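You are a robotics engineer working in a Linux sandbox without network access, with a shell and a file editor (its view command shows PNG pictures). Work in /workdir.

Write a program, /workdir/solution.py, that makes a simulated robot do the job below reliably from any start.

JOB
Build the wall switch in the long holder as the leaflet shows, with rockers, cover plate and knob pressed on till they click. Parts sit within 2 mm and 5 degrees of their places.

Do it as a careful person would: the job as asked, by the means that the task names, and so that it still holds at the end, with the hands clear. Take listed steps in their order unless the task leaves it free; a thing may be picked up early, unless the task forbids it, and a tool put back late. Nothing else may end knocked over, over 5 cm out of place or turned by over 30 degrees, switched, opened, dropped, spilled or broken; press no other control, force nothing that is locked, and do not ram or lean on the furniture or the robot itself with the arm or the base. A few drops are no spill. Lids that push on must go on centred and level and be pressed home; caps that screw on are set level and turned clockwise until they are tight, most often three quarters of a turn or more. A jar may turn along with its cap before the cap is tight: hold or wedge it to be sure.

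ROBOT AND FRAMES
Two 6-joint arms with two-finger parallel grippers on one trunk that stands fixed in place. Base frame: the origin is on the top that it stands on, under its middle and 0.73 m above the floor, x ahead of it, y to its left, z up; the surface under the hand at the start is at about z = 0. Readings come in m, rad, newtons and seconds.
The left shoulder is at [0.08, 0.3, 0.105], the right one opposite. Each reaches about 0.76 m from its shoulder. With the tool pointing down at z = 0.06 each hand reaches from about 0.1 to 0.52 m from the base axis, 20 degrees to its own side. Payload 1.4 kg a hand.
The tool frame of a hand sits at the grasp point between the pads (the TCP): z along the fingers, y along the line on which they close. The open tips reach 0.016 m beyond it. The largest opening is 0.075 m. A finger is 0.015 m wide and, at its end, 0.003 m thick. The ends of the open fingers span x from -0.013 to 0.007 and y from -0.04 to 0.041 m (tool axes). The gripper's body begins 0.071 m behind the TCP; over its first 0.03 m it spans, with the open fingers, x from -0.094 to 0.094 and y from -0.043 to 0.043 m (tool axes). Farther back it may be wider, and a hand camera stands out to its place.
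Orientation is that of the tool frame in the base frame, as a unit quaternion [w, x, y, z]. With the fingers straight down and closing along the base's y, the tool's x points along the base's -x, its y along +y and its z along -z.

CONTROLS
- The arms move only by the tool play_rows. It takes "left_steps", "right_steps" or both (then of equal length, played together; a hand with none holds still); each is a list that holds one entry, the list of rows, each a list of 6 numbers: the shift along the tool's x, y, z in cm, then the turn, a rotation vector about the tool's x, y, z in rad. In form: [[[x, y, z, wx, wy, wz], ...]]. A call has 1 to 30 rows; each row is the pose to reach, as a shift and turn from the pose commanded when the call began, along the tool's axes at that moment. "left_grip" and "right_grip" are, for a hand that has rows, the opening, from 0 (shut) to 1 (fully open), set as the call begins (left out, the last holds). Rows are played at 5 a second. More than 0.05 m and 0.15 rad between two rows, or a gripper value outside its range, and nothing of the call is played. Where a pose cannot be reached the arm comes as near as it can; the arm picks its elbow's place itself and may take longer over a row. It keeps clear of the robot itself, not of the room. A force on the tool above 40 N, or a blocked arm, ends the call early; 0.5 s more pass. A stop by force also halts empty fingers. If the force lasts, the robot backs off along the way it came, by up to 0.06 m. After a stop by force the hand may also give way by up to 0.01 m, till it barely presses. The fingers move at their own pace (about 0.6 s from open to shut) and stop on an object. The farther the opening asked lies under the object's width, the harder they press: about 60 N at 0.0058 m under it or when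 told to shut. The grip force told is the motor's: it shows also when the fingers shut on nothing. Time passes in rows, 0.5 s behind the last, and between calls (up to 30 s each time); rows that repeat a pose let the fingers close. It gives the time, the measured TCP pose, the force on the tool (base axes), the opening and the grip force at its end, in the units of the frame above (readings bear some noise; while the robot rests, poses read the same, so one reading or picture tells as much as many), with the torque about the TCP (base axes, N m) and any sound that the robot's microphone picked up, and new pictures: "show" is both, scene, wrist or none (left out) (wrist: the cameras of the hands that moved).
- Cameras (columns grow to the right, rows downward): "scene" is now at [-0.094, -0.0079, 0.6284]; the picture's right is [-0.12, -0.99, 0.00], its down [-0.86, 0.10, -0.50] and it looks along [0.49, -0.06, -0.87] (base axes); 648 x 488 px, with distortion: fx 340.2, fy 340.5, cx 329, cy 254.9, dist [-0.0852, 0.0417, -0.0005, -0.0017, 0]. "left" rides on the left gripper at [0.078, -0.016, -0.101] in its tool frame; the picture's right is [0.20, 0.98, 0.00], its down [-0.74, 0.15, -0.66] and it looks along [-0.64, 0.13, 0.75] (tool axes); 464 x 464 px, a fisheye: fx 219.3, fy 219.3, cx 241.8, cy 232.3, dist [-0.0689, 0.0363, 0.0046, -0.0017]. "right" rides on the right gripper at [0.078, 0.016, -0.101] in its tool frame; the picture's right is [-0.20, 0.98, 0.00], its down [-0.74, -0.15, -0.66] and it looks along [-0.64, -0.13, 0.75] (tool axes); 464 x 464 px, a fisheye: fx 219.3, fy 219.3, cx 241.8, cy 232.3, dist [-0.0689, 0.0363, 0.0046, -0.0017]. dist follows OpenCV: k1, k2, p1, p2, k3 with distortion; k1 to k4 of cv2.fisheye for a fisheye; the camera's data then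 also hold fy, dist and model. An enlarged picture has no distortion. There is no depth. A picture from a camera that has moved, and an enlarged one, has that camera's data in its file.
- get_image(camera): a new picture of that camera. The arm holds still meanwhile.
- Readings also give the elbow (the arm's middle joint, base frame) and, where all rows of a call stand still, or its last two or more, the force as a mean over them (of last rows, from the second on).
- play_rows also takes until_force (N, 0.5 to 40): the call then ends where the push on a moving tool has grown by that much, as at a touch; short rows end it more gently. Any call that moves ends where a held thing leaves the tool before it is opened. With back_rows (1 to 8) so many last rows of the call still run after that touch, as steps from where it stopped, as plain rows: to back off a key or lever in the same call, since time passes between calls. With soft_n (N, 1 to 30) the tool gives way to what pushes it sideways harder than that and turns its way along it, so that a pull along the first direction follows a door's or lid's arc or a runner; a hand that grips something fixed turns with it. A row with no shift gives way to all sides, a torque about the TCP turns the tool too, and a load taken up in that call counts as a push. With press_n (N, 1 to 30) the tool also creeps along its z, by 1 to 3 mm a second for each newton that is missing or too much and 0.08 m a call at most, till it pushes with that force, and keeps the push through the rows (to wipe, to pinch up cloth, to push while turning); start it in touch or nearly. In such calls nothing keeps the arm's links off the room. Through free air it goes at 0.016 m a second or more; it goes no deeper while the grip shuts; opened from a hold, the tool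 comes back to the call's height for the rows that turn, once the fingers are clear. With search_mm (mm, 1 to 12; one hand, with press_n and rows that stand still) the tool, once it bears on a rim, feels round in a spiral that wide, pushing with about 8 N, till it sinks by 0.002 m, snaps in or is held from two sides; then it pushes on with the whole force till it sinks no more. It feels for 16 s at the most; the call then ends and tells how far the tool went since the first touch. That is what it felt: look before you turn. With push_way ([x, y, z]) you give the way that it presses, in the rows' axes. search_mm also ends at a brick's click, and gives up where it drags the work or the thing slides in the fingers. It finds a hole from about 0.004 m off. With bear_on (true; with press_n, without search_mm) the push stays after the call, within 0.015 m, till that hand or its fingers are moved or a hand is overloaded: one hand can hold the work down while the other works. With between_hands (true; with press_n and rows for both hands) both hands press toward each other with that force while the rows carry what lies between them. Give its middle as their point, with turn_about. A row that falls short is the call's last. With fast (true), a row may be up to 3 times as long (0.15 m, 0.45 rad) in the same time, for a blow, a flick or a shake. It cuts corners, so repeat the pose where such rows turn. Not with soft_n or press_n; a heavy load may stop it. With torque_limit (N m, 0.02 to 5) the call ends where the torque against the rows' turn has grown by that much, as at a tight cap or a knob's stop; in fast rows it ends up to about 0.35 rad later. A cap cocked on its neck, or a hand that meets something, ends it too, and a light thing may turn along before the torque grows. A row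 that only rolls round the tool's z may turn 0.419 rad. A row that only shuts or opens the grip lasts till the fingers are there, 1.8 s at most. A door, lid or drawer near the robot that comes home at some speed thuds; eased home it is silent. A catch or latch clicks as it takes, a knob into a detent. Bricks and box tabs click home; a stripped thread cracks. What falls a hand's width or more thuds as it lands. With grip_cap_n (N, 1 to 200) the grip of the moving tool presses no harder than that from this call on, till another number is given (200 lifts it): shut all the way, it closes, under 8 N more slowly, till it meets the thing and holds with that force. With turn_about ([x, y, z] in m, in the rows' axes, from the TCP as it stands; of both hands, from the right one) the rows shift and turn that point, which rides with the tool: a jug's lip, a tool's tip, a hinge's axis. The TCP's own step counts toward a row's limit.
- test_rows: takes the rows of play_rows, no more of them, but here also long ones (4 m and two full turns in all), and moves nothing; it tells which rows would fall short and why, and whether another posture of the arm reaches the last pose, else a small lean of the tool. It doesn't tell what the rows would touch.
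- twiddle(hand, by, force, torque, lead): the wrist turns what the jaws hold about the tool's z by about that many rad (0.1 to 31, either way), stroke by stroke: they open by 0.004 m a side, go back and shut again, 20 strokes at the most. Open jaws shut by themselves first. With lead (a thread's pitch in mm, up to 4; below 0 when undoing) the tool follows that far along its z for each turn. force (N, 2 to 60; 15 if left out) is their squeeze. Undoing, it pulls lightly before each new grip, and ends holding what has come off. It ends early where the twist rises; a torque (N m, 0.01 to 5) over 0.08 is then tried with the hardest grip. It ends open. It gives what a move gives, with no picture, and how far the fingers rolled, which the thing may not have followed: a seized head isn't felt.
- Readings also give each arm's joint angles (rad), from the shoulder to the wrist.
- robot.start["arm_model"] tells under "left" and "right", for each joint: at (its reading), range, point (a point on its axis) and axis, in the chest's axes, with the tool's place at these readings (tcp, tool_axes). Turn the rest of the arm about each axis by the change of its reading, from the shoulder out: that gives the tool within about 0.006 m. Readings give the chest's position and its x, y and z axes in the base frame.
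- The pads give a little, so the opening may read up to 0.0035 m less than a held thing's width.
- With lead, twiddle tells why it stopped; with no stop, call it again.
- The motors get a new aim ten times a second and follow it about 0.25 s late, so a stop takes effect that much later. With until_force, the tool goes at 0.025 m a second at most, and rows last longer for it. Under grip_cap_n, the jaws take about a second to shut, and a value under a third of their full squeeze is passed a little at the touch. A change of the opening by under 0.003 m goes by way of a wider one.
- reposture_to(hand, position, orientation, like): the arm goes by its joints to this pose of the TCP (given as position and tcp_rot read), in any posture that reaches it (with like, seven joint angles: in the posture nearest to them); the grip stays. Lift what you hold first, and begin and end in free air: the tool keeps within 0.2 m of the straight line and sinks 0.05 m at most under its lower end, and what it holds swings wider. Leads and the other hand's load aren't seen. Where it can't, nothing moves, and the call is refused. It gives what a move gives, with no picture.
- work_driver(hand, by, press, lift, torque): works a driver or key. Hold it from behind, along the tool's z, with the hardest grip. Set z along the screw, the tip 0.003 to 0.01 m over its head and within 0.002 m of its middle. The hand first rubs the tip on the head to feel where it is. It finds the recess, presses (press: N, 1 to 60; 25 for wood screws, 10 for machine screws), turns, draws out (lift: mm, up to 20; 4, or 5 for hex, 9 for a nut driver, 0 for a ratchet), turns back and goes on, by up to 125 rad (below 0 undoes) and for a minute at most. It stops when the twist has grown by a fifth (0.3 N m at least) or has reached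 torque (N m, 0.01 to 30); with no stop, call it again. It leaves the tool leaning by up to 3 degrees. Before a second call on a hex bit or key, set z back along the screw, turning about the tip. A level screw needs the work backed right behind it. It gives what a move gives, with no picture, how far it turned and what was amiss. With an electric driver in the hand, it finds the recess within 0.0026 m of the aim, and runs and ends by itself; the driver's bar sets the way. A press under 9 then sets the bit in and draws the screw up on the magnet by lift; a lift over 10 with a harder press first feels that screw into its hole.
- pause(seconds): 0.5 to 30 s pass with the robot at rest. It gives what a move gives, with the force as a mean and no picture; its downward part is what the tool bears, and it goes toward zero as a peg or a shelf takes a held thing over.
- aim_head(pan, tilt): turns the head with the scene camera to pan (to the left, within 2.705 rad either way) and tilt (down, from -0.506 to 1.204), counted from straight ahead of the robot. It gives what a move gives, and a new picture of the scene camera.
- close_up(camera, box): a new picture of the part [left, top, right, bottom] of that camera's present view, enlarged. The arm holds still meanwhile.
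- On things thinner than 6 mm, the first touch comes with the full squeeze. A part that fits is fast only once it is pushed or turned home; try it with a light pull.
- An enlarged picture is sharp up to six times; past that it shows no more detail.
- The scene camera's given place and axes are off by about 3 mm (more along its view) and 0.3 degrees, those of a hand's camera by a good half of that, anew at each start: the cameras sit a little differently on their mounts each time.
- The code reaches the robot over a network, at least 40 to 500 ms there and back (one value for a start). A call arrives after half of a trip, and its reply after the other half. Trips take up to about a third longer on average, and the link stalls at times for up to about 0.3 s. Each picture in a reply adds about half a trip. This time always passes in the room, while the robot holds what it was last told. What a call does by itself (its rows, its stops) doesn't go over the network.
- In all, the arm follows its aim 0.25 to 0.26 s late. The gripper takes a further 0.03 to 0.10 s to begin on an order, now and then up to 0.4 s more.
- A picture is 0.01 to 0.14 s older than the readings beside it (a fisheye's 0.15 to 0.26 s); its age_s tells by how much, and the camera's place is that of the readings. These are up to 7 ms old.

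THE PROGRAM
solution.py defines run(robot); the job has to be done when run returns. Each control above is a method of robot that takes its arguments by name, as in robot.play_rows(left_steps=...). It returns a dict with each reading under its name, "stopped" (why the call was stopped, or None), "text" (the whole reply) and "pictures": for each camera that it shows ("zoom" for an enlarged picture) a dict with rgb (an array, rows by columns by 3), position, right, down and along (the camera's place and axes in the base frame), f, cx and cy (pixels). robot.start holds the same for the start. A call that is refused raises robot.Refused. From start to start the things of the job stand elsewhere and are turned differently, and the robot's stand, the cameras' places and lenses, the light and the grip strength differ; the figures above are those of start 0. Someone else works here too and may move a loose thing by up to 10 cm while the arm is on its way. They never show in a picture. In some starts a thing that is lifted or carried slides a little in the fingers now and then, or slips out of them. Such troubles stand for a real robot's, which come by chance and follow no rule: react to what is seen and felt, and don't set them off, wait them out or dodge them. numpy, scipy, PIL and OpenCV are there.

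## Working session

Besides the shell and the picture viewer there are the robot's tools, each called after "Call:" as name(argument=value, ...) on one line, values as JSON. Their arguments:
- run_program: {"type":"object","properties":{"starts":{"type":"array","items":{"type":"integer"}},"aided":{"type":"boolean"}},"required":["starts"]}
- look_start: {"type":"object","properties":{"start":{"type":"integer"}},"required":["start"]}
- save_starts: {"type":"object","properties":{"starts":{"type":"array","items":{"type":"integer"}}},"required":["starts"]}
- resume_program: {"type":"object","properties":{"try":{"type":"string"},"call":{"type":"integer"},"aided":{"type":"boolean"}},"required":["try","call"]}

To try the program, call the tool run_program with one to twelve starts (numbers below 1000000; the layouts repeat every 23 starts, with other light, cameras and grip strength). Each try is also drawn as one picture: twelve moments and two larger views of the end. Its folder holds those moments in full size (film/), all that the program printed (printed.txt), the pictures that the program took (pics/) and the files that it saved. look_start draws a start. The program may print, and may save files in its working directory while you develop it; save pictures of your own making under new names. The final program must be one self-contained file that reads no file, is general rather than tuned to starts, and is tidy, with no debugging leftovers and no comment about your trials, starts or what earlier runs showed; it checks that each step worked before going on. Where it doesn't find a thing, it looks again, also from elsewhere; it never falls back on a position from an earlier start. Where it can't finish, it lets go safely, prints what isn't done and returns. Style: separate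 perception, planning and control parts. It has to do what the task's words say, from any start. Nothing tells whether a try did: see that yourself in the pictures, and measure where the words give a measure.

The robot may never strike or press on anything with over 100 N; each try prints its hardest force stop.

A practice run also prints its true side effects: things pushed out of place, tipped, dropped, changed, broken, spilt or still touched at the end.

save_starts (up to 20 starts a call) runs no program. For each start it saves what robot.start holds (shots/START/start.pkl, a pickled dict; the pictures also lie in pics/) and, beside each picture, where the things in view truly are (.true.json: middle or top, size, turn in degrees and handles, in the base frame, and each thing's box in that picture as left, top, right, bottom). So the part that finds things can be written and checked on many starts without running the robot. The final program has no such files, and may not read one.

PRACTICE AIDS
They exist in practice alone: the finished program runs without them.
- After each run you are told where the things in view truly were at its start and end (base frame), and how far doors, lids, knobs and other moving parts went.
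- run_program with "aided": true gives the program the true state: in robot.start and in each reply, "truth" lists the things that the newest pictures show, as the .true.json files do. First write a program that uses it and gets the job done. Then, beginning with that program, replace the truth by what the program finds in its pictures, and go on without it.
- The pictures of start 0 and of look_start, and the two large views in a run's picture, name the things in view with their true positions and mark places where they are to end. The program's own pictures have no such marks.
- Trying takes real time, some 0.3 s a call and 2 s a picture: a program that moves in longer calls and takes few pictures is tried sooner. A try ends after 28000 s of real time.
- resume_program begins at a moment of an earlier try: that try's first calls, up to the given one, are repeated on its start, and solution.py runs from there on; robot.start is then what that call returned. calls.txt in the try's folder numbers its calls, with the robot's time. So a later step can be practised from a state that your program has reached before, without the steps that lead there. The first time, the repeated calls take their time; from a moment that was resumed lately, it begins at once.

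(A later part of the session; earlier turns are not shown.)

```bash
cd /workdir; ls; wc -l src/*; cat src/00_head.py src/10_geometry.py src/20_shape.py src/25_kit.py
```

```text
dev
pics
runs
shots
snap
solution.py
src
start0
    28 src/00_head.py
   131 src/10_geometry.py
   117 src/20_shape.py
   174 src/25_kit.py
    66 src/27_hand.py
   222 src/30_view.py
   107 src/40_detect.py
    79 src/42_tumbled.py
    67 src/45_estimate.py
    81 src/50_kinematics.py
    98 src/55_steps.py
   327 src/57_plan.py
   233 src/60_arm.py
    98 src/65_scout.py
   371 src/70_fitter.py
  2199 total
"""Builds the wall switch in its holder, in the order that the leaflet shows.

The file has five parts: geometry, the kit's shapes, perception, planning and control.
Every part is located by fitting its edges to camera pictures.  The arms' own readings
are a few degrees off, so each hand is steered by what its camera sees.
Lengths are in metres unless a name or a docstring says millimetres; angles are in radians.
"""
import functools
import itertools
import re
from contextlib import suppress
from dataclasses import astuple, dataclass, field, replace

import cv2
import numpy as np
from scipy import fft
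from scipy.spatial import ConvexHull
from scipy.spatial.distance import cdist
from scipy.spatial.transform import Rotation

MM = 0.001
DEG = np.pi / 180
UP = np.array([0.0, 0.0, 1.0])
HANDS = ("left", "right")


class Setback(Exception):
    """A step did not work out and may be tried again."""
# ======================================================================================
# Geometry
# ======================================================================================

def rigid(turn=(0, 0, 0), shift=(0, 0, 0)):
    """A 4 x 4 pose from a rotation (vector or matrix) and a position."""
    turn = np.asarray(turn, float)
    pose = np.eye(4)
    pose[:3, :3] = turn if turn.ndim == 2 else cv2.Rodrigues(turn)[0]
    pose[:3, 3] = shift
    return pose


def flat(x=0.0, y=0.0, z=0.0, yaw=0.0):
    """A level pose."""
    return rigid((0, 0, yaw), (x, y, z))


def inverse(pose):
    return rigid(pose[:3, :3].T, -pose[:3, :3].T @ pose[:3, 3])


def carry(pose, points):
    """Points given in a pose's axes, in the axes that the pose is given in."""
    return np.asarray(points, float) @ pose[:3, :3].T + pose[:3, 3]


def turn_of(pose):
    return Rotation.from_matrix(pose[:3, :3]).as_rotvec()


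def offset_of(pose):
    """Shift and rotation vector of a pose, as six numbers."""
    return np.concatenate([pose[:3, 3], turn_of(pose)])


def nudged(pose, offset):
    """A pose moved by six numbers along and about its own axes."""
    return pose @ rigid(offset[3:], offset[:3])


def raised(pose, height):
    return flat(z=height) @ pose


def raised_to(pose, level):
    return raised(pose, max(0.0, level - pose[2, 3]))


def yaw_of(pose):
    return np.arctan2(pose[1, 0], pose[0, 0])


def tilt_of(pose):
    return np.arccos(np.clip(pose[2, 2], -1, 1))


def apart(first, second):
    """Level distance between two poses."""
    return np.linalg.norm(first[:2, 3] - second[:2, 3])


def wrapped(angle, period=2 * np.pi):
    return (angle + period / 2) % period - period / 2


def unit(vectors):
    vectors = np.asarray(vectors, float)
    return vectors / (np.linalg.norm(vectors, axis=-1, keepdims=True) + 1e-12)


def swung(start, end):
    """The least turn that takes one direction to another, as a pose."""
    axis = np.cross(start, end)
    return rigid(unit(axis) * np.arctan2(np.linalg.norm(axis), np.dot(start, end)))


def steps_between(first, last, length, angle):
    """Evenly spaced poses after the first up to the last, no farther apart than given."""
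    turn = turn_of(inverse(first) @ last)
    shift = last[:3, 3] - first[:3, 3]
    count = max(1, int(np.ceil(max(np.linalg.norm(shift) / length, np.linalg.norm(turn) / angle))))
    return [rigid(first[:3, :3] @ rigid(turn * k / count)[:3, :3], first[:3, 3] + shift * k / count)
            for k in range(1, count + 1)]


def box_corners(low, high):
    return np.array(list(itertools.product(*zip(low, high))), float)


class Solid:
    """A convex body, kept as its corners and its bounding planes."""

    def __init__(self, corners, planes=None):
        self.corners = np.asarray(corners, float)
        if planes is None:
            planes = np.unique(ConvexHull(self.corners).equations.round(7), axis=0)
        self.planes = planes

    def moved(self, pose):
        return Solid(carry(pose, self.corners), self.planes @ inverse(pose))

    def grown(self, margin):
        return Solid(self.corners, self.planes - (0, 0, 0, margin))

    def hides(self, eye, points, margin=0.0):
        """Which of the points the body, grown by a margin, hides from the eye."""
        at_eye = self.planes[:, :3] @ eye + self.planes[:, 3] - margin
        rate = (points - eye) @ self.planes[:, :3].T
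        crossing = -at_eye / np.where(np.abs(rate) < 1e-12, 1e-12, rate)
        enter = np.where(rate <= -1e-12, crossing, 0.0).max(axis=1)
        leave = np.where(rate > -1e-12, crossing, 1.0).min(axis=1)
        return np.maximum(enter, 0.0) < np.minimum(leave, 1.0)


def balls_of(points, radius):
    """Points with a radius as a fourth column."""
    return np.insert(np.asarray(points, float).reshape(-1, 3), 3, radius, axis=1)


class Obstacles:
    """Several solids, measured against in one go."""

    def __init__(self, solids):
        self.planes = np.concatenate([solid.planes for solid in solids])
        self.starts = np.cumsum([0] + [len(solid.planes) for solid in solids[:-1]])

    def clearance(self, balls):
        """A lower bound of the least gap between the balls and the solids."""
        gaps = np.maximum.reduceat(self.planes[:, :3] @ balls[:, :3].T + self.planes[:, 3:], self.starts)
        return (gaps.min(axis=0) - balls[:, 3]).min()
# ======================================================================================
# The kit's shapes
# ======================================================================================

class Shape:
    """A thing's edges as sample points, and the solids that it fills.  Drawn in millimetres.

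    A sample has a place, a direction, the normals of the two faces that meet there, the
    radius that rounds them off, a weight and, inside a pocket, the mouth it is seen through.
    """

    NO_MOUTH = (0, 0, 0, 0, 0)

    def __init__(self, pitch):
        self.pitch = pitch
        self.rows = []
        self.solids = []
        self._table = None

    def sample(self, place, direction, first, second, radius=0.0, weight=1.0, mouth=NO_MOUTH):
        first, second = unit(first), unit(second)
        axis = np.asarray(place, float) - radius * (first + second) / (1 + first @ second)
        self.rows.append([*axis * MM, *unit(direction), *first, *second, radius * MM, weight,
                          *np.multiply(mouth, MM)])

    def line(self, start, end, first=UP, second=UP, **style):
        start, end = np.asarray(start, float), np.asarray(end, float)
        count = self.count(np.linalg.norm(end - start))
        for share in (np.arange(count) + 0.5) / count:
            self.sample(start + share * (end - start), end - start, first, second, **style)
        return self

    def count(self, length):
        return max(1, int(round(length / self.pitch)))

    def outline(self, size, z, middle=(0, 0), trim=0.5, face=1, wall=0, **style):
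        """Four sides of a level rectangle; face: up or down; wall: outward, inward or none."""
        for axis, sign in itertools.product((0, 1), (-1, 1)):
            out, along = sign * np.eye(3)[axis], np.eye(3)[1 - axis]
            centre = np.array([*middle, z]) + out * size[axis] / 2
            half = along * (size[1 - axis] / 2 - trim)
            first = face * UP if face else wall * out
            self.line(centre - half, centre + half, first, wall * out if wall else first, **style)
        return self

    def circle(self, diameter, z, middle=(0, 0), slopes=(0, 0), **style):
        """A level circle; the slopes tell by how many degrees its two faces look outward rather than up."""
        for angle in np.linspace(0, 2 * np.pi, self.count(np.pi * diameter), endpoint=False):
            out = np.array([np.cos(angle), np.sin(angle), 0.0])
            self.sample(np.array([*middle, z]) + out * diameter / 2, np.cross(UP, out),
                        *(np.cos(slope * DEG) * UP + np.sin(slope * DEG) * out for slope in slopes), **style)
        return self

    def posts(self, size, low, high, corner):
        """The four upright, rounded edges of a block."""
        for sx, sy in itertools.product((-1, 1), repeat=2):
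            x, y = sx * size[0] / 2, sy * size[1] / 2
            self.line((x, y, low + 0.5), (x, y, high - 0.5), (sx, 0, 0), (0, sy, 0), radius=corner)
        return self

    def fill(self, size, low, high, middle=(0, 0)):
        corners = box_corners((-size[0] / 2, -size[1] / 2, low), (size[0] / 2, size[1] / 2, high))
        self.solids.append(Solid((corners + (*middle, 0)) * MM))
        return self

    def block(self, size, height, corner, bevel):
        self.outline(size, height, trim=corner, wall=1, radius=bevel)
        self.outline(size, 0, trim=corner, face=-1, wall=1, radius=bevel, weight=0.5)
        return self.posts(size, 0, height, corner)

    def pocket(self, size, top, floor, middle=(0, 0), bevel=0.0, floor_weight=0.3):
        mouth = (*middle, top, size[0] / 2, size[1] / 2)
        self.outline(size, top, middle, trim=1.0, wall=-1, radius=bevel)
        return self.outline(size, floor, middle, trim=1.0, face=0, wall=-1, weight=floor_weight, mouth=mouth)

    @property
    def table(self):
        if self._table is None:
            self._table = np.array(self.rows)
        return self._table

    def seen_from(self, eye):
        """Places, directions and weights of the samples; the weight is 0 where one can't be seen."""
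        table = self.table
        axis, direction, first, second = (table[:, k:k + 3] for k in (0, 3, 6, 9))
        radius, weight, mouth = table[:, 12], table[:, 13], table[:, 14:]
        ray = unit(eye - axis)
        facing = ((first * ray).sum(1) > 0.02).astype(int) + ((second * ray).sum(1) > 0.02)
        crest = unit(first + second)
        rim = unit(np.cross(direction, ray))
        rim *= np.sign((rim * crest).sum(1))[:, None]
        places = axis + radius[:, None] * np.where(facing[:, None] == 2, crest, rim)
        soft = (facing == 2) & (radius > 0.9 * MM)
        at_mouth = places + ray * ((mouth[:, 2] - places[:, 2]) / np.maximum(ray[:, 2], 1e-3))[:, None]
        sunk = (mouth[:, 3] > 0) & ((np.abs(at_mouth[:, :2] - mouth[:, :2]) > mouth[:, 3:]).any(1) | (ray[:, 2] < 0))
        slant = np.linalg.norm(np.cross(direction, ray), axis=1)
        return places, direction, weight * slant * ((facing > 0) & ~soft & ~sunk)


class Group:
    """Several shapes at fixed poses, seen as one; they may hide each other."""

    def __init__(self, members):
        self.members = list(members)
        self.owned = [[solid.moved(pose) for solid in shape.solids] for shape, pose, _ in self.members]
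        self.solids = [solid for solids in self.owned for solid in solids]

    def seen_from(self, eye):
        parts = []
        for index, (shape, pose, trust) in enumerate(self.members):
            places, directions, weights = shape.seen_from(carry(inverse(pose), eye))
            places, weights = carry(pose, places), weights * trust
            for other, solids in enumerate(self.owned):
                for solid in solids if other != index else ():
                    weights = weights * ~solid.hides(eye, places, 0.1 * MM)
            parts.append((places, directions @ pose[:3, :3].T, weights))
        return tuple(np.concatenate(column) for column in zip(*parts))
BAY_PITCH = 25.0


def holder_shape():
    size, top = (174.9, 95.1), 15.7
    shape = Shape(2.5).block(size, top, 5.6, 0.2).fill(size, 0, top - 5)
    shape.pocket((127.3, 54.9), top, 11)
    for sx, sy in itertools.product((-1, 1), repeat=2):
        shape.circle(6.8, top + 0.5, (sx * 79.6, sy * 40.6), weight=0.5)
    front = (0, -1, 0)
    label = [(x, -47.6, z) for x, z in ((-40.1, 3.2), (40.1, 3.2), (40.1, 11.9), (-40.1, 11.9))]
    for start, end in zip(label, label[1:] + label[:1]):
        shape.line(start, end, front, front, weight=0.5)
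    return shape


def frame_shape():
    shape = Shape(2.0).block((126, 54), 12, 3.3, 0.2).fill((126, 54), 0, 12)
    for bay in range(4):
        shape.pocket((22.75, 40.75), 12, 3, ((bay - 1.5) * BAY_PITCH, 0), floor_weight=0.15)
    for side in (-1, 1):
        shape.circle(4.2, 12, (side * 56, 0))
    return shape


def body_shape():
    shape = Shape(1.0).block((22, 40), 19, 1.5, 0.4).fill((22, 40), 0, 19)
    return shape.pocket((13.8, 28.8), 19, 14, bevel=0.45)


def dimmer_shape():
    housing = Shape(1.0).block((22, 40), 19, 1.5, 0.4).fill((22, 40), 0, 19)
    shaft = Shape(1.0).posts((5.9, 5.9), 19, 27.5, 2.95).circle(5.9, 28.8, slopes=(0, 90), radius=1.4, weight=0.5)
    return Group([(housing, np.eye(4), 1.0), (shaft.fill((6, 6), 19, 29), np.eye(4), 1.0)])


def slider_shape():
    shape = Shape(0.8).block((12.9, 28), 10.4, 0.8, 0.25).fill((13, 28), 0, 10.6)
    shape.outline((6.9, 26.1), 10.5)
    for side in (-1, 1):
        shape.circle(4.9, 11, (0, side * 8.45), weight=0.5)
    return shape


def rocker_shape():
    size, half_x, half_y, crest, dip = (23.2, 40), 11.3, 19.75, 12.45, 9.25
    shape = Shape(1.0).posts(size, 0, 8, 1.0).fill(size, 0, 12)
    shape.outline(size, 0, trim=1, face=-1, wall=1, radius=0.4, weight=0.5)
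    shape.outline((14.5, 29.65), 0, trim=1, face=-1, weight=0.5)
    shape.line((-half_x, 0, dip), (half_x, 0, dip), weight=0.6)
    for sy in (-1, 1):
        slope = (0, sy * (dip - crest), half_y)
        shape.line((-half_x, sy * half_y, crest), (half_x, sy * half_y, crest), slope, (0, sy, 0), radius=0.2)
        for sx in (-1, 1):
            shape.line((sx * half_x, 0, dip), (sx * half_x, sy * half_y, crest), slope, (sx, 0, 0), radius=0.2)
    return shape


def cover_shape():
    shape = Shape(2.0).block((140, 60), 7.5, 5.3, 0.6)
    for side in (-1, 1):
        shape.fill((140, 9), 0, 8, (0, side * 25.5)).fill((20, 42), 0, 8, (side * 60, 0))
    return shape.pocket((100.1, 41.9), 7.5, 0.3, bevel=0.4)


def knob_shape():
    shape = Shape(0.8).posts((21.1, 21.1), 0, 11, 10.55).fill((20, 20), 0, 15).circle(15.0, 15.3)
    shape.circle(21.0, 12.3, slopes=(61, 90), radius=1.0).circle(17.7, 15.3, slopes=(0, 61), radius=1.0)
    return shape.circle(20.7, 0, slopes=(180, 90), radius=0.3, weight=0.7).circle(6.5, 0, slopes=(180, 180), weight=0.5)


def leaflet_shape():
    """The leaning board with its grid of steps; the origin is the middle of its lower edge."""
    lean = rigid((60 * DEG, 0, 0), (0, 0, 3))
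    face = lean[:3, 2]
    shape = Shape(8.0)
    upright = [((x, 0), (x, 302)) for x in (-210, 210)] + [((x, 9), (x, 271)) for x in (-201, -67, 67, 201)]
    level = [((-210, y), (210, y)) for y in (0, 302)] + [((-201, y), (201, y)) for y in (95.5, 183, 271)]
    for start, end in upright + level:
        shape.line(carry(lean, (*start, 0)), carry(lean, (*end, 0)), face, face)
    profile = ((-3, 0), (-3, 6), (148, 266), (156, 266), (190, 0))
    shape.solids.append(Solid(np.array([(x, y, z) for x in (-210, 210) for y, z in profile]) * MM))
    return shape


@dataclass(frozen=True)
class Tint:
    """The ranges of a colour: the logarithms of red over green and of red over blue, and green itself."""
    red: tuple = (-0.15, 0.22)
    warmth: tuple = (-0.3, 0.5)
    green: tuple = (0, 300)

    def fits(self, colour, slack=0.0):
        red, green, blue = colour
        values, slacks = (np.log(red / green), np.log(red / blue), green), (slack, slack, 200 * slack)
        return all(low - by <= value <= high + by for value, by, (low, high) in zip(values, slacks, astuple(self)))


@dataclass(frozen=True, eq=False, repr=False)
class Kind:
    """A kind of part.  Its origin is the middle of its underside and it is fitted gripped across its y."""
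    name: str
    shape: Shape
    size_mm: tuple
    face_mm: float          # height of the top face
    patch_mm: tuple         # (x from, x to, y from, y to): where, mirrored, the top shows its colour
    tint: Tint
    tips_mm: float = 0.0    # how high above its underside the fingertips end
    entry_mm: float = 0.0   # how far above its seat it first meets what guides it
    clicks: bool = False
    round: bool = False
    righted: object = None          # of a part that lies tipped: its kind after a quarter turn back about y
    righted_axes: object = None     # the pose of that kind's axes in this one's

    @property
    def upright(self):
        return self.righted.upright if self.righted else self

    @property
    def upright_axes(self):
        return self.righted_axes @ self.righted.upright_axes if self.righted else np.eye(4)

    @property
    def size(self):
        return np.array(self.size_mm) * MM

    @property
    def radius(self):
        return np.hypot(*self.size[:2]) / 2

    @property
    def large(self):
        return self.radius > 50 * MM

    @property
    def corners(self):
        return box_corners(self.size * (-0.5, -0.5, 0), self.size * (0.5, 0.5, 1))

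    def solids(self, pose):
        return [solid.moved(pose) for solid in self.shape.solids]


def tipped(kind, yaw=0.0):
    """The kind that a part is when it is turned by a yaw and then falls over by a quarter turn about y."""
    turn = rigid((0, np.pi / 2, 0)) @ flat(yaw=yaw)
    corners = carry(turn, kind.corners)
    middle = carry(turn, kind.shape.solids[0].corners.mean(axis=0))
    axes = flat(*-middle[:2], -corners[:, 2].min()) @ turn
    return replace(kind, shape=Group([(kind.shape, axes, 1.0)]), size_mm=np.ptp(corners, axis=0) / MM,
                   tips_mm=max(2.5, (middle[2] - corners[:, 2].min()) / MM - 4),
                   round=kind.upright.round and not kind.round, righted=kind, righted_axes=axes)


@functools.cache
def stances(kind):
    """The ways in which a part may come to lie: upright, on its side, upside down, on its end."""
    side = tipped(kind)
    return [kind] if kind.large else [kind, side, tipped(side)] + ([] if kind.round else [tipped(kind, np.pi / 2)])


GREY, WHITE, DARK = Tint(), Tint(warmth=(-0.18, 0.5), green=(85, 300)), Tint((-0.25, 0.35), (-0.5, 0.7), (0, 150))
BLUE, RED = Tint((-1.5, 0.08), (-3, -0.05)), Tint((0.25, 3), (0.1, 3))
OCHRE, BRASS = Tint((-0.06, 0.45), (0.1, 1.4)), Tint((-0.08, 0.7), (-0.05, 3))

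HOLDER = Kind("holder", holder_shape(), (175, 95, 16), 15.7, (0, 70, 32, 44), GREY)
FRAME = Kind("switch frame", frame_shape(), (126, 54, 12), 12, (0, 58, 22, 25.5), GREY, 6, 5)
BODY = Kind("switch body", body_shape(), (22, 40, 19), 19, (0, 9, 16, 18.5), BLUE, 11, 9)
DIMMER = Kind("dimmer module", dimmer_shape(), (22, 40, 29), 19, (0, 9, 10, 18), OCHRE, 11, 9)
SLIDER = Kind("contact slider", slider_shape(), (13, 28, 11), 10.4, (0, 2, 0, 4.5), BRASS, 5.5, 5)
RED_ROCKER = Kind("red rocker", rocker_shape(), (23.2, 40, 12.4), 11, (0, 9, 3, 17), RED, 3, 6, True)
WHITE_ROCKER = Kind("white rocker", RED_ROCKER.shape, (23.2, 40, 12.4), 11, (0, 9, 3, 17), WHITE, 3, 6, True)
COVER = Kind("cover plate", cover_shape(), (140, 60, 8), 7.5, (53, 66, 0, 26), WHITE, 1.5, 19.5, True)
KNOB = Kind("dimmer knob", knob_shape(), (21, 20.5, 15.3), 13, (6.2, 6.8, 6.2, 6.8), DARK, 4, 9, True, True)
LEAFLET = leaflet_shape()
```

```bash
cd /workdir; cat src/27_hand.py src/30_view.py src/40_detect.py src/42_tumbled.py
```

```text
TIP = 16 * MM
WIDEST = 75 * MM
FINGER_FRONT = 7.3
# Along a finger, in millimetres of the tool's axes: z, x of its slanted back, its thickness.
FINGER_PROFILE = ((16, -5, 2.6), (0, -20, 6.5), (-25, -40, 15), (-43, -60, 24), (-56, -94, 30), (-72, -94, 30))


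def finger_sections(opening, side):
    """The four corners of each cross-section of one finger, in the tool's axes."""
    return np.array([[(x, side * (opening / MM / 2 + out), z) for x in (FINGER_FRONT, back) for out in (0, thick)]
                     for z, back, thick in FINGER_PROFILE]) * MM


FINGER_SOLIDS = {side: [Solid(finger_sections(0, side)[rows].reshape(-1, 3)) for rows in ([0, 1], [1, 2, 3], [3, 4, 5])]
                 for side in (-1, 1)}
PALM = Solid(box_corners((-94, -55, -110), (10, 55, -66)) * MM)


def hand_solids(opening):
    return [PALM] + [solid.moved(flat(y=side * opening / 2))
                     for side, solids in FINGER_SOLIDS.items() for solid in solids]


def between_pads(hold):
    """A part's pose in the tool's axes as the pads leave it: in the middle between them, and square to them."""
    axes = hold[:3, :3].T
    across = max([*axes, *-axes], key=lambda axis: axis[1])
    turn = rigid(np.cross(across, (0, 1, 0)))[:3, :3] @ hold[:3, :3]
    return rigid(turn, hold[:3, 3] * (1, 0, 1))


def finger_skin():
    """Points spread over the outside and the edges of a shut finger on the tool's +y side."""
    sections = finger_sections(0, 1)
    levels = np.vstack([np.linspace(low, high, count, endpoint=False)
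                        for low, high, count in zip(sections, sections[1:], (4, 4, 5, 3, 1))])
    outside = np.linspace(levels[:, 1], levels[:, 3], 4).reshape(-1, 3)
    return np.vstack([outside, levels[:, 0], levels[:, 2]])


FINGER_SKIN = finger_skin()
PALM_SKIN = np.array(list(itertools.product(np.linspace(-94, 10, 5), np.linspace(-50, 50, 5), (-66, -88, -110)))) * MM
WRIST_BALLS = balls_of([(-0.044, 0, z) for z in (-0.11, -0.145, -0.18)], 0.038)


def hand_balls(opening, camera, load=()):
    """The hand, its camera and the points of a load as balls in the tool's axes."""
    finger = FINGER_SKIN + (0, opening / 2, 0)
    points = np.vstack([finger, finger * (1, -1, 1), PALM_SKIN, np.reshape(load, (-1, 3))])
    return np.vstack([balls_of(points, 0), WRIST_BALLS, balls_of(camera + (0, 0, -0.014), 0.027)])


def fingers_shape(opening):
    """The fingers' outline as the hand's own camera sees it, in the tool's axes."""
    shape = Shape(0.6)
    front, end = (1, 0, 0), (0, 0, 1)
    for side in (-1, 1):
        def at(x, out, z):
            return x, side * (opening / MM / 2 + out), z
        inner = (0, -side, 0)
        shape.line(at(FINGER_FRONT, 0.5, 16), at(FINGER_FRONT, 2.0, 16), front, end, radius=1.5, weight=4)
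        shape.line(at(FINGER_FRONT, 3.13, 14), at(FINGER_FRONT, 5.59, 0), front, (0, side, 0))
        shape.line(at(FINGER_FRONT, 6.46, -8), at(FINGER_FRONT, 11.66, -22), front, (0, side, 0.3), weight=0.5)
        shape.line(at(5, 0.23, 16), at(-3, 0.24, 16), end, inner)
        shape.line(at(-8, 0.24, 13), at(-26, 0.77, -7), (-1, 0, 1), inner, weight=0.5)
    return shape
# ======================================================================================
# Perception
# ======================================================================================

class View:
    """One picture with its lens and the camera's pose."""

    def __init__(self, picture):
        self.rgb = np.ascontiguousarray(picture["rgb"])
        self.height, self.width = self.rgb.shape[:2]
        left, _, right = np.linalg.svd(np.array([picture[k] for k in ("right", "down", "along")], float).T)
        self.pose = rigid(left @ right, picture["position"])
        self.focal = np.array([picture["f"], picture.get("fy", picture["f"])], float)
        self.centre = np.array([picture["cx"], picture["cy"]], float)
        self.model = picture.get("model")
        self.dist = picture.get("dist")
        self.tone = cv2.GaussianBlur(self.rgb.astype(np.float32), (0, 0), 0.7)

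    def pixels(self, points):
        """Where points given in the camera's axes show."""
        points = np.asarray(points, float)
        side, depth = points[..., :2], points[..., 2:]
        if self.model == "fisheye":
            angle = np.arctan2(np.linalg.norm(side, axis=-1, keepdims=True), depth)
            bend = sum(k * np.minimum(angle, 1.5) ** (2 * n + 2) for n, k in enumerate(self.dist))
            plane = unit(side) * angle * (1 + bend)
        else:
            plane = side / np.maximum(depth, 1e-3)
            if self.dist is not None:
                k1, k2, p1, p2, k3 = self.dist
                x, y = plane[..., :1], plane[..., 1:]
                r2 = np.minimum(x * x + y * y, 4.0)
                plane = plane * (1 + k1 * r2 + k2 * r2 ** 2 + k3 * r2 ** 3) + np.concatenate(
                    [2 * p1 * x * y + p2 * (r2 + 2 * x * x), p1 * (r2 + 2 * y * y) + 2 * p2 * x * y], -1)
        return plane * self.focal + self.centre

    def shows(self, pixels, border=2.0):
        """Which of these pixel positions lie in the picture."""
        size = np.array([self.width - 1, self.height - 1])
        inside = ((pixels >= border) & (pixels <= size - border)).all(axis=-1)
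        if self.model == "fisheye":
            inside &= np.linalg.norm(pixels - self.centre, axis=-1) < self.width / 2 - border
        return inside

    @staticmethod
    def lookup(image, pixels):
        """The image's values at a two-dimensional array of pixel positions."""
        return cv2.remap(image, pixels.astype(np.float32), None, cv2.INTER_LINEAR,
                         borderMode=cv2.BORDER_REPLICATE)

    def edges_across(self, pixels, normals, reach):
        """Offsets and strengths of the edges met along each normal within a reach in pixels."""
        steps = np.arange(-reach - 2, reach + 3)
        line = pixels[:, None] + steps[None, :, None] * normals[:, None]
        aside = 1.5 * (normals[:, ::-1] * (1, -1))[:, None]
        before, on, after = (self.lookup(self.tone, line + k * aside) for k in (-1, 0, 1))
        profile = (before + on + after) / 3
        slope = np.linalg.norm(profile[:, 2:] - profile[:, :-2], axis=2) / 2
        level = profile[:, 2:-2] + 30
        contrast = np.linalg.norm((profile[:, 3:-1] - profile[:, 1:-3]) / level, axis=2) / 2
        askew = np.linalg.norm((after - before)[:, 2:-2] / level, axis=2) / 3
        low, mid, high = slope[:, :-2], slope[:, 1:-1], slope[:, 2:]
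        peak = (mid > low) & (mid >= high) & self.shows(line[:, 2:-2], 1.0)
        offsets = steps[2:-2] + 0.5 * (high - low) / np.maximum(2 * mid - low - high, 1e-6) * peak
        return offsets, np.maximum(contrast - 1.2 * askew - 0.006, 0) * peak


@dataclass
class Trace:
    """The samples of a shape that a view shows."""
    index: np.ndarray
    places: np.ndarray
    weights: np.ndarray
    pixels: np.ndarray
    normals: np.ndarray
    share: float


@dataclass
class Fit:
    """A shape's pose in the camera's axes, how sure it is, and how well the picture bears it out."""
    pose: np.ndarray
    information: np.ndarray
    support: float
    share: float


def trace(view, shape, pose, screens=()):
    """Projects a shape at a pose in the camera's axes; screens are (solid, margin) in those axes."""
    places, directions, weights = shape.seen_from(inverse(pose)[:3, 3])
    index = np.flatnonzero(weights > 0)
    points = carry(pose, places[index])
    pixels = view.pixels(points)
    keep = view.shows(pixels) & (points[:, 2] > 0.01)
    for solid, margin in screens:
        keep &= ~solid.hides(np.zeros(3), points, margin)
    index, points, pixels = index[keep], points[keep], pixels[keep]
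    along = unit(view.pixels(points + 0.2 * MM * directions[index] @ pose[:3, :3].T) - pixels)
    return Trace(index, places[index], weights[index], pixels, along[:, ::-1] * (1, -1),
                 weights[index].sum() / max(weights.sum(), 1e-9))


def sensitivity(view, pose, traced):
    """How each sample moves along its normal, in pixels, with the six offsets of the pose."""
    points = carry(pose, traced.places)
    step = 0.01 * MM
    pull = np.stack([((view.pixels(points + step * axis) - traced.pixels) * traced.normals).sum(1) / step
                     for axis in pose[:3, :3].T], axis=1)
    return np.hstack([pull, np.cross(traced.places, pull)])


def match_edges(view, traced, blur):
    """For each sample the offset to the edge that it most likely belongs to, and the belief in it."""
    offsets, strengths = view.edges_across(traced.pixels, traced.normals, int(2.5 * blur + 1.5))
    likeness = strengths * np.exp(-0.5 * (offsets / blur) ** 2)
    total = likeness.sum(1)
    return (likeness * offsets).sum(1) / (total + 1e-9), total / (total + 0.012)


def fit_shape(view, shape, expected, sureness, start=None, screens=(), blurs=(4, 3, 2, 1.5, 1.2, 1, 1, 1), slop=0.0):
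    """Fits a shape's edges to a picture, given an expected pose and that pose's information matrix.

    The slop is how much larger or smaller the thing may look without being any nearer or farther.
    """
    pose = expected if start is None else start
    information = np.zeros((6, 6))
    for blur in blurs:
        traced = trace(view, shape, pose, screens)
        if len(traced.index) < 8:
            return Fit(pose, np.zeros((6, 6)), 0.0, 0.0)
        misses, belief = match_edges(view, traced, blur)
        rates = sensitivity(view, pose, traced)
        weights = traced.weights * belief / (2.0 * blur) ** 2
        spokes = traced.places - traced.places.mean(axis=0)
        swell = slop * (rates[:, :3] * spokes).sum(1) / np.linalg.norm(spokes, axis=1).mean()
        weighted = weights[:, None] * (rates - np.outer(swell, (weights * swell) @ rates) / (1 + weights @ swell ** 2))
        information = weighted.T @ rates
        drift = offset_of(inverse(expected) @ pose)
        pose = nudged(pose, np.linalg.solve(information + sureness, weighted.T @ misses - sureness @ drift))
    return Fit(pose, information, *support_of(view, shape, pose, screens))


def edge_hits(view, traced, pose):
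    """For each sample, from 0 to 1, how clearly the picture has an edge right there."""
    offsets, strengths = view.edges_across(traced.pixels, traced.normals, 3)
    slack = np.clip(0.3 * MM * view.focal[0] / np.linalg.norm(carry(pose, traced.places), axis=1), 1.0, 2.5)
    return np.minimum((strengths * (np.abs(offsets) < slack[:, None])).max(axis=1) / 0.012, 1.0)


def support_of(view, shape, pose, screens=()):
    """The share of the shape's shown edges that the picture has too, and the share that is shown."""
    traced = trace(view, shape, pose, screens)
    if len(traced.index) < 8:
        return 0.0, 0.0
    return float(np.average(edge_hits(view, traced, pose), weights=traced.weights)), traced.share


def sureness_of(shift, height, tilt, yaw):
    """The information matrix of a pose with these spreads."""
    return np.diag(1.0 / np.array([shift, shift, height, tilt, tilt, yaw]) ** 2)


def edge_field(tone, spread=1.0):
    """Edge directions as complex numbers of doubled angle, near 1 in size on a clear edge."""
    gx = cv2.Sobel(tone, cv2.CV_32F, 1, 0, scale=1 / 8) / (tone + 30)
    gy = cv2.Sobel(tone, cv2.CV_32F, 0, 1, scale=1 / 8) / (tone + 30)
    xx, yy, xy = (gx * gx).sum(2), (gy * gy).sum(2), (gx * gy).sum(2)
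    energy = xx + yy
    level = 0.5 * energy + 0.5 * cv2.dilate(energy, np.ones((3, 3), np.uint8)) + 0.03 ** 2
    return (cv2.GaussianBlur((xx - yy) / level, (0, 0), spread)
            + 1j * cv2.GaussianBlur(2 * xy / level, (0, 0), spread)).astype(np.complex64)


class Matcher:
    """Slides edge templates over an edge field."""

    def __init__(self, edges, margin):
        self.size = tuple(fft.next_fast_len(n + margin) for n in edges.shape)
        self.spectrum = fft.fft2(edges, self.size)

    def scores(self, pixels, normals, weights):
        """The template's score for each shift, as rows by columns; negative shifts wrap round."""
        template = np.zeros(self.size, np.complex64)
        columns, rows = np.rint(pixels).astype(int).T
        np.add.at(template, (rows % self.size[0], columns % self.size[1]),
                  weights / weights.sum() * (normals[:, 0] + 1j * normals[:, 1]) ** 2)
        return fft.ifft2(self.spectrum * np.conj(fft.fft2(template))).real


def peaks_of(scores, count, radius, least):
    """(score, row, column) of the best local maxima."""
    scores = np.ascontiguousarray(scores, np.float32)
    tops = (scores >= cv2.dilate(scores, np.ones((2 * radius + 1,) * 2, np.uint8))) & (scores > least)
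    return sorted(((scores[r, c], r, c) for r, c in zip(*np.nonzero(tops))), reverse=True)[:count]


def seek_shape(view, shape, expected, sureness, reach, screens=(), variants=((0,) * 6,), tries=3, slop=0.0):
    """Fits a shape that may lie up to a reach aside from where it is expected."""
    distance = np.linalg.norm(expected[:3, 3])
    scale = view.focal[0] / distance
    shrink = int(np.clip(round(0.7 * MM * scale), 1, 4))
    span = int(reach * scale / shrink) + 1
    tone = cv2.resize(view.tone, None, fx=1 / shrink, fy=1 / shrink, interpolation=cv2.INTER_AREA)
    matcher = Matcher(edge_field(tone), 2 * span)
    shifts = np.arange(-span, span + 1)
    guesses = []
    for variant in variants:
        pose = nudged(expected, variant)
        traced = trace(view, shape, pose, screens)
        if len(traced.index) < 8:
            continue
        scores = matcher.scores((traced.pixels + 0.5) / shrink - 0.5, traced.normals, traced.weights)
        middle = carry(pose, np.average(traced.places, axis=0, weights=traced.weights))
        rates = np.stack([view.pixels(middle + MM * axis) - view.pixels(middle) for axis in np.eye(3)], 1) / MM
        for score, row, column in peaks_of(scores[np.ix_(shifts, shifts)], 2, 2, 0.02):
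            move = np.linalg.pinv(rates) @ (shrink * shifts[[column, row]])
            guesses.append((score, rigid(shift=move) @ pose))
    guesses.sort(key=lambda guess: -guess[0])
    blurs = (1.8 * shrink, 1.5 * shrink, 1.2 * shrink, max(shrink, 1.2), max(0.7 * shrink, 1.2), 1.2, 1, 1, 1)
    fits = [fit_shape(view, shape, expected, sureness, start, screens, blurs, slop)
            for start in [pose for _, pose in guesses[:tries]] + [expected]]
    return max(fits, key=lambda fit: fit.support * min(1.0, fit.share / max(fits[-1].share, 1e-3) + 0.2))
@dataclass(eq=False)
class Sighting:
    """A loose part that was found."""
    kind: Kind
    pose: np.ndarray
    support: float
    merit: float = 0.0
    failed_grasps: list = field(default_factory=list)

    @property
    def middle(self):
        return carry(self.pose, self.kind.size * UP / 2)

    @property
    def perched(self):
        """Whether it lies on or leans against something."""
        return self.pose[2, 3] > 4 * MM or tilt_of(self.pose) > 2 * DEG


LYING = sureness_of(10 * MM, 2 * MM, 0.5 * DEG, 10 * DEG)


def grounded(view, seen):
    """The level pose on the bench that lies on the line of sight to a pose in the camera's axes."""
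    pose, eye = view.pose @ seen, view.pose[:3, 3]
    return flat(*(eye + (pose[:3, 3] - eye) * eye[2] / (eye[2] - pose[2, 3])), yaw_of(pose))


def colour_at(view, points):
    """The median colour at points given in the camera's axes."""
    return np.median(view.lookup(view.tone, view.pixels(points)[None])[0], axis=0) + 4


def colour_fits(view, kind, pose):
    """Whether the top of an upright part, posed in the camera's axes, has its kind's colour."""
    xs, ys = (np.outer((-1, 1), np.linspace(*kind.patch_mm[k:k + 2], 4)).ravel() for k in (0, 2))
    return kind.tint.fits(colour_at(view, carry(pose, np.array([(x, y, kind.face_mm) for x in xs for y in ys]) * MM)))


class TopView:
    """A picture redrawn as seen from straight above, in which top faces keep their outlines."""

    HEIGHT = 13 * MM

    def __init__(self, view, middle, half, cell):
        self.view, self.cell = view, cell
        ticks = np.arange(-half, half, cell)
        grid = np.stack(np.meshgrid(middle[0] + ticks, middle[1] + ticks), axis=-1)
        pixels = view.pixels(carry(inverse(view.pose), np.insert(grid, 2, self.HEIGHT, axis=2)))
        shown = view.shows(pixels)
        x, y, width, height = cv2.boundingRect(shown.astype(np.uint8))
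        crop = np.s_[y:y + max(height, 2), x:x + max(width, 2)]
        self.grid, self.shown = grid[crop], shown[crop]
        per_cell = cell * view.focal[0] / np.linalg.norm(view.pose[:3, 3] - (*middle[:2], 0))
        tone = view.lookup(cv2.GaussianBlur(view.tone, (0, 0), max(0.3, 0.45 * per_cell)), pixels[crop])
        self.matcher = Matcher(edge_field(tone, 0.8) * self.shown, 24)

    def guesses(self, kind, count, least):
        """Level poses at which a kind's top face may lie, the likeliest first."""
        eye, face = self.view.pose[:3, 3], kind.face_mm * MM
        places, directions, weights = kind.shape.seen_from(100 * UP)
        top = (weights > 0.2) & (np.abs(places[:, 2] - face) < 3.5 * MM)
        growth = (eye[2] - self.HEIGHT) / (eye[2] - face)
        yaws = [0.0] if kind.round else np.arange(0, np.pi, 2.2 * self.cell / kind.radius)
        rows, columns = self.shown.shape
        best, best_yaw = np.zeros((rows, columns), np.float32), np.zeros((rows, columns))
        for yaw in yaws:
            turn = flat(yaw=yaw)[:2, :2].T
            scores = self.matcher.scores(places[top, :2] @ turn * growth / self.cell,
                                         unit(directions[top, 1::-1] * (1, -1)) @ turn, weights[top])
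            better = scores[:rows, :columns] > best
            best[better], best_yaw[better] = scores[:rows, :columns][better], yaw
        return [flat(*(eye[:2] + (self.grid[r, c] - eye[:2]) / growth), 0, best_yaw[r, c])
                for _, r, c in peaks_of(best * self.shown, count, 3, least)]


def find_parts(view, kinds, middle, half, screens=(), least=0.7):
    """The parts of these kinds that a picture shows standing on the bench within a square."""
    to_camera = inverse(view.pose)
    tops, found = {}, []
    for kind in kinds:
        cell = 2 * MM if kind.large else 0.9 * MM
        if cell not in tops:
            tops[cell] = TopView(view, middle, half, cell)
        guesses = [to_camera @ guess for guess in tops[cell].guesses(kind, 40, 0.07)]
        guesses = [guess for guess in guesses if colour_fits(view, kind, guess)][:25 if kind.large else 10]
        for guess in guesses:
            blur = max(1.5, 1.2 * cell * view.focal[0] / np.linalg.norm(guess[:3, 3]))
            fit = fit_shape(view, kind.shape, guess, LYING, screens=screens, blurs=np.geomspace(blur, 0.9, 6))
            if fit.support > least and fit.share > 0.75 and colour_fits(view, kind, fit.pose):
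                found.append(Sighting(kind, grounded(view, fit.pose), fit.support * fit.share ** 0.3))
    return distinct(found)


def overlap(first, second):
    """Whether two sightings claim the same spot."""
    return any((np.abs(carry(inverse(a.pose), b.pose[:3, 3])[:2]) < a.kind.size[:2] / 2 + 3 * MM).all()
               for a, b in ((first, second), (second, first)))


def distinct(sightings):
    """Of sightings that claim the same spot, keeps the best."""
    kept = []
    for sighting in sorted(sightings, key=lambda s: -s.support - 4 * s.kind.upright.radius):
        if not any(overlap(sighting, other) for other in kept):
            kept.append(sighting)
    return kept
TUMBLED = sureness_of(10 * MM, 10 * MM, 12 * DEG, 12 * DEG)


def aspects(kind):
    """Directions, in a part's axes, from which it looks different."""
    step = (10 if kind.large else 15) * DEG
    for polar in np.arange(step / 2, np.pi, step):
        for bearing in np.linspace(0, np.pi, 1 if kind.round else int(np.pi * np.sin(polar) / step) + 1, False):
            yield np.array([np.sin(polar) * np.cos(bearing), np.sin(polar) * np.sin(bearing), np.cos(polar)])


def tumbled_guesses(view, kind, point, half):
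    """(score, pose in the camera's axes) at which a part may lie within a square round a point, however turned."""
    centre = carry(inverse(view.pose), point)
    distance, sight = np.linalg.norm(centre), swung(UP, centre)
    cell, middle = (2.4 if kind.large else 1.3) * MM, kind.size * UP / 2
    ticks = np.arange(-half, half, cell)
    grid = carry(sight, np.insert(np.stack(np.meshgrid(ticks, ticks), axis=-1), 2, distance, axis=2))
    pixels = view.pixels(grid)
    tone = view.lookup(cv2.GaussianBlur(view.tone, (0, 0), max(0.3, 0.4 * cell * view.focal[0] / distance)), pixels)
    matcher = Matcher(edge_field(tone, 0.8) * view.shows(pixels), 12)
    for aspect in aspects(kind):
        turn = swung(-aspect, UP) @ rigid(shift=-middle)
        places, directions, weights = kind.shape.seen_from(middle + distance * aspect)
        places, shown = carry(turn, places), weights > 0
        outline = places[shown, :2] * distance / (distance + places[shown, 2:]) / cell
        normals = unit((directions[shown] @ turn[:3, :3].T)[:, 1::-1] * (1, -1))
        rolls = [flat(yaw=roll) for roll in np.arange(0, 2 * np.pi, 2.4 * cell / kind.radius)]
        rolls = [roll for roll in rolls if not kind.large or tilt_of(view.pose @ sight @ roll @ turn) < 35 * DEG]
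        if rolls:
            scores = np.array([matcher.scores(outline @ roll[:2, :2].T, normals @ roll[:2, :2].T, weights[shown])
                               for roll in rolls])[:, :len(ticks), :len(ticks)]
            for score, r, c in peaks_of(scores.max(axis=0), 10, 4, 0.08):
                yield score, swung(centre, grid[r, c]) @ sight @ raised(rolls[scores[:, r, c].argmax()], distance) @ turn


def evidence(view, shape, pose, screens=()):
    """Millimetres of a shape's edges that a picture has, less those that it lacks; edges that merge count once."""
    traced = trace(view, shape, pose, screens)
    if len(traced.index) < 8:
        return 0.0
    scale = view.focal[0] * MM / np.linalg.norm(pose[:3, 3])
    crowd = np.maximum(1 - cdist(traced.pixels, traced.pixels) / (2 * scale), 0).sum(axis=1)
    return float(2 * np.sqrt(traced.weights) / crowd @ (2 * edge_hits(view, traced, pose) - 1))


def as_it_lies(view, kind, fit, screens):
    """The sighting for a fit of a part: in its nearest stance, and level if it is about level with the bench."""
    spins = [view.pose @ fit.pose @ flat(yaw=yaw * DEG) for yaw in range(0, 360, 4 if kind.round else 180)]
    stance, pose = min(((stance, spin @ inverse(stance.upright_axes)) for stance in stances(kind) for spin in spins),
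                       key=lambda option: tilt_of(option[1]))
    merit = evidence(view, kind.shape, fit.pose, screens) - min(tilt_of(pose) / DEG, 15)
    if pose[2, 3] < 6 * MM and tilt_of(pose) * kind.radius < 4 * MM:
        pose = grounded(view, inverse(view.pose) @ pose)
    return Sighting(stance, pose, fit.support, merit=merit)


def find_tumbled(view, kind, point, half, others=(), screens=()):
    """The best sighting of a part within a square round a point, however it lies and on whatever; or None.

    The others are known things that are not to be taken for it.
    """
    to_camera, corners = inverse(view.pose), kind.shape.solids[0].corners
    core = np.vstack([share * corners + (1 - share) * corners.mean(axis=0) for share in (0.25, 0.5, 0.75)])
    taken = [solid for other in others for solid in other.kind.solids(to_camera @ other.pose)]

    def plausible(pose):
        points = carry(pose, core)
        return (kind.tint.fits(colour_at(view, points), slack=0.15)
                and not any(solid.hides(np.zeros(3), points).mean() > 0.7 for solid in taken))

    guesses = [pose for _, pose in sorted(tumbled_guesses(view, kind, point, half), key=lambda guess: -guess[0])]
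    found = []
    for guess in itertools.islice(filter(plausible, guesses), 120):
        blur = max(1.5, (3 if kind.large else 1.5) * MM * view.focal[0] / np.linalg.norm(guess[:3, 3]))
        fit = fit_shape(view, kind.shape, guess, TUMBLED, screens=screens, blurs=np.geomspace(blur, 0.9, 9))
        if fit.support > 0.68 and fit.share > 0.5 and plausible(fit.pose):
            found.append(as_it_lies(view, kind, fit, screens))
    return max((part for part in found if part.merit > 35), key=lambda part: part.merit, default=None)
```

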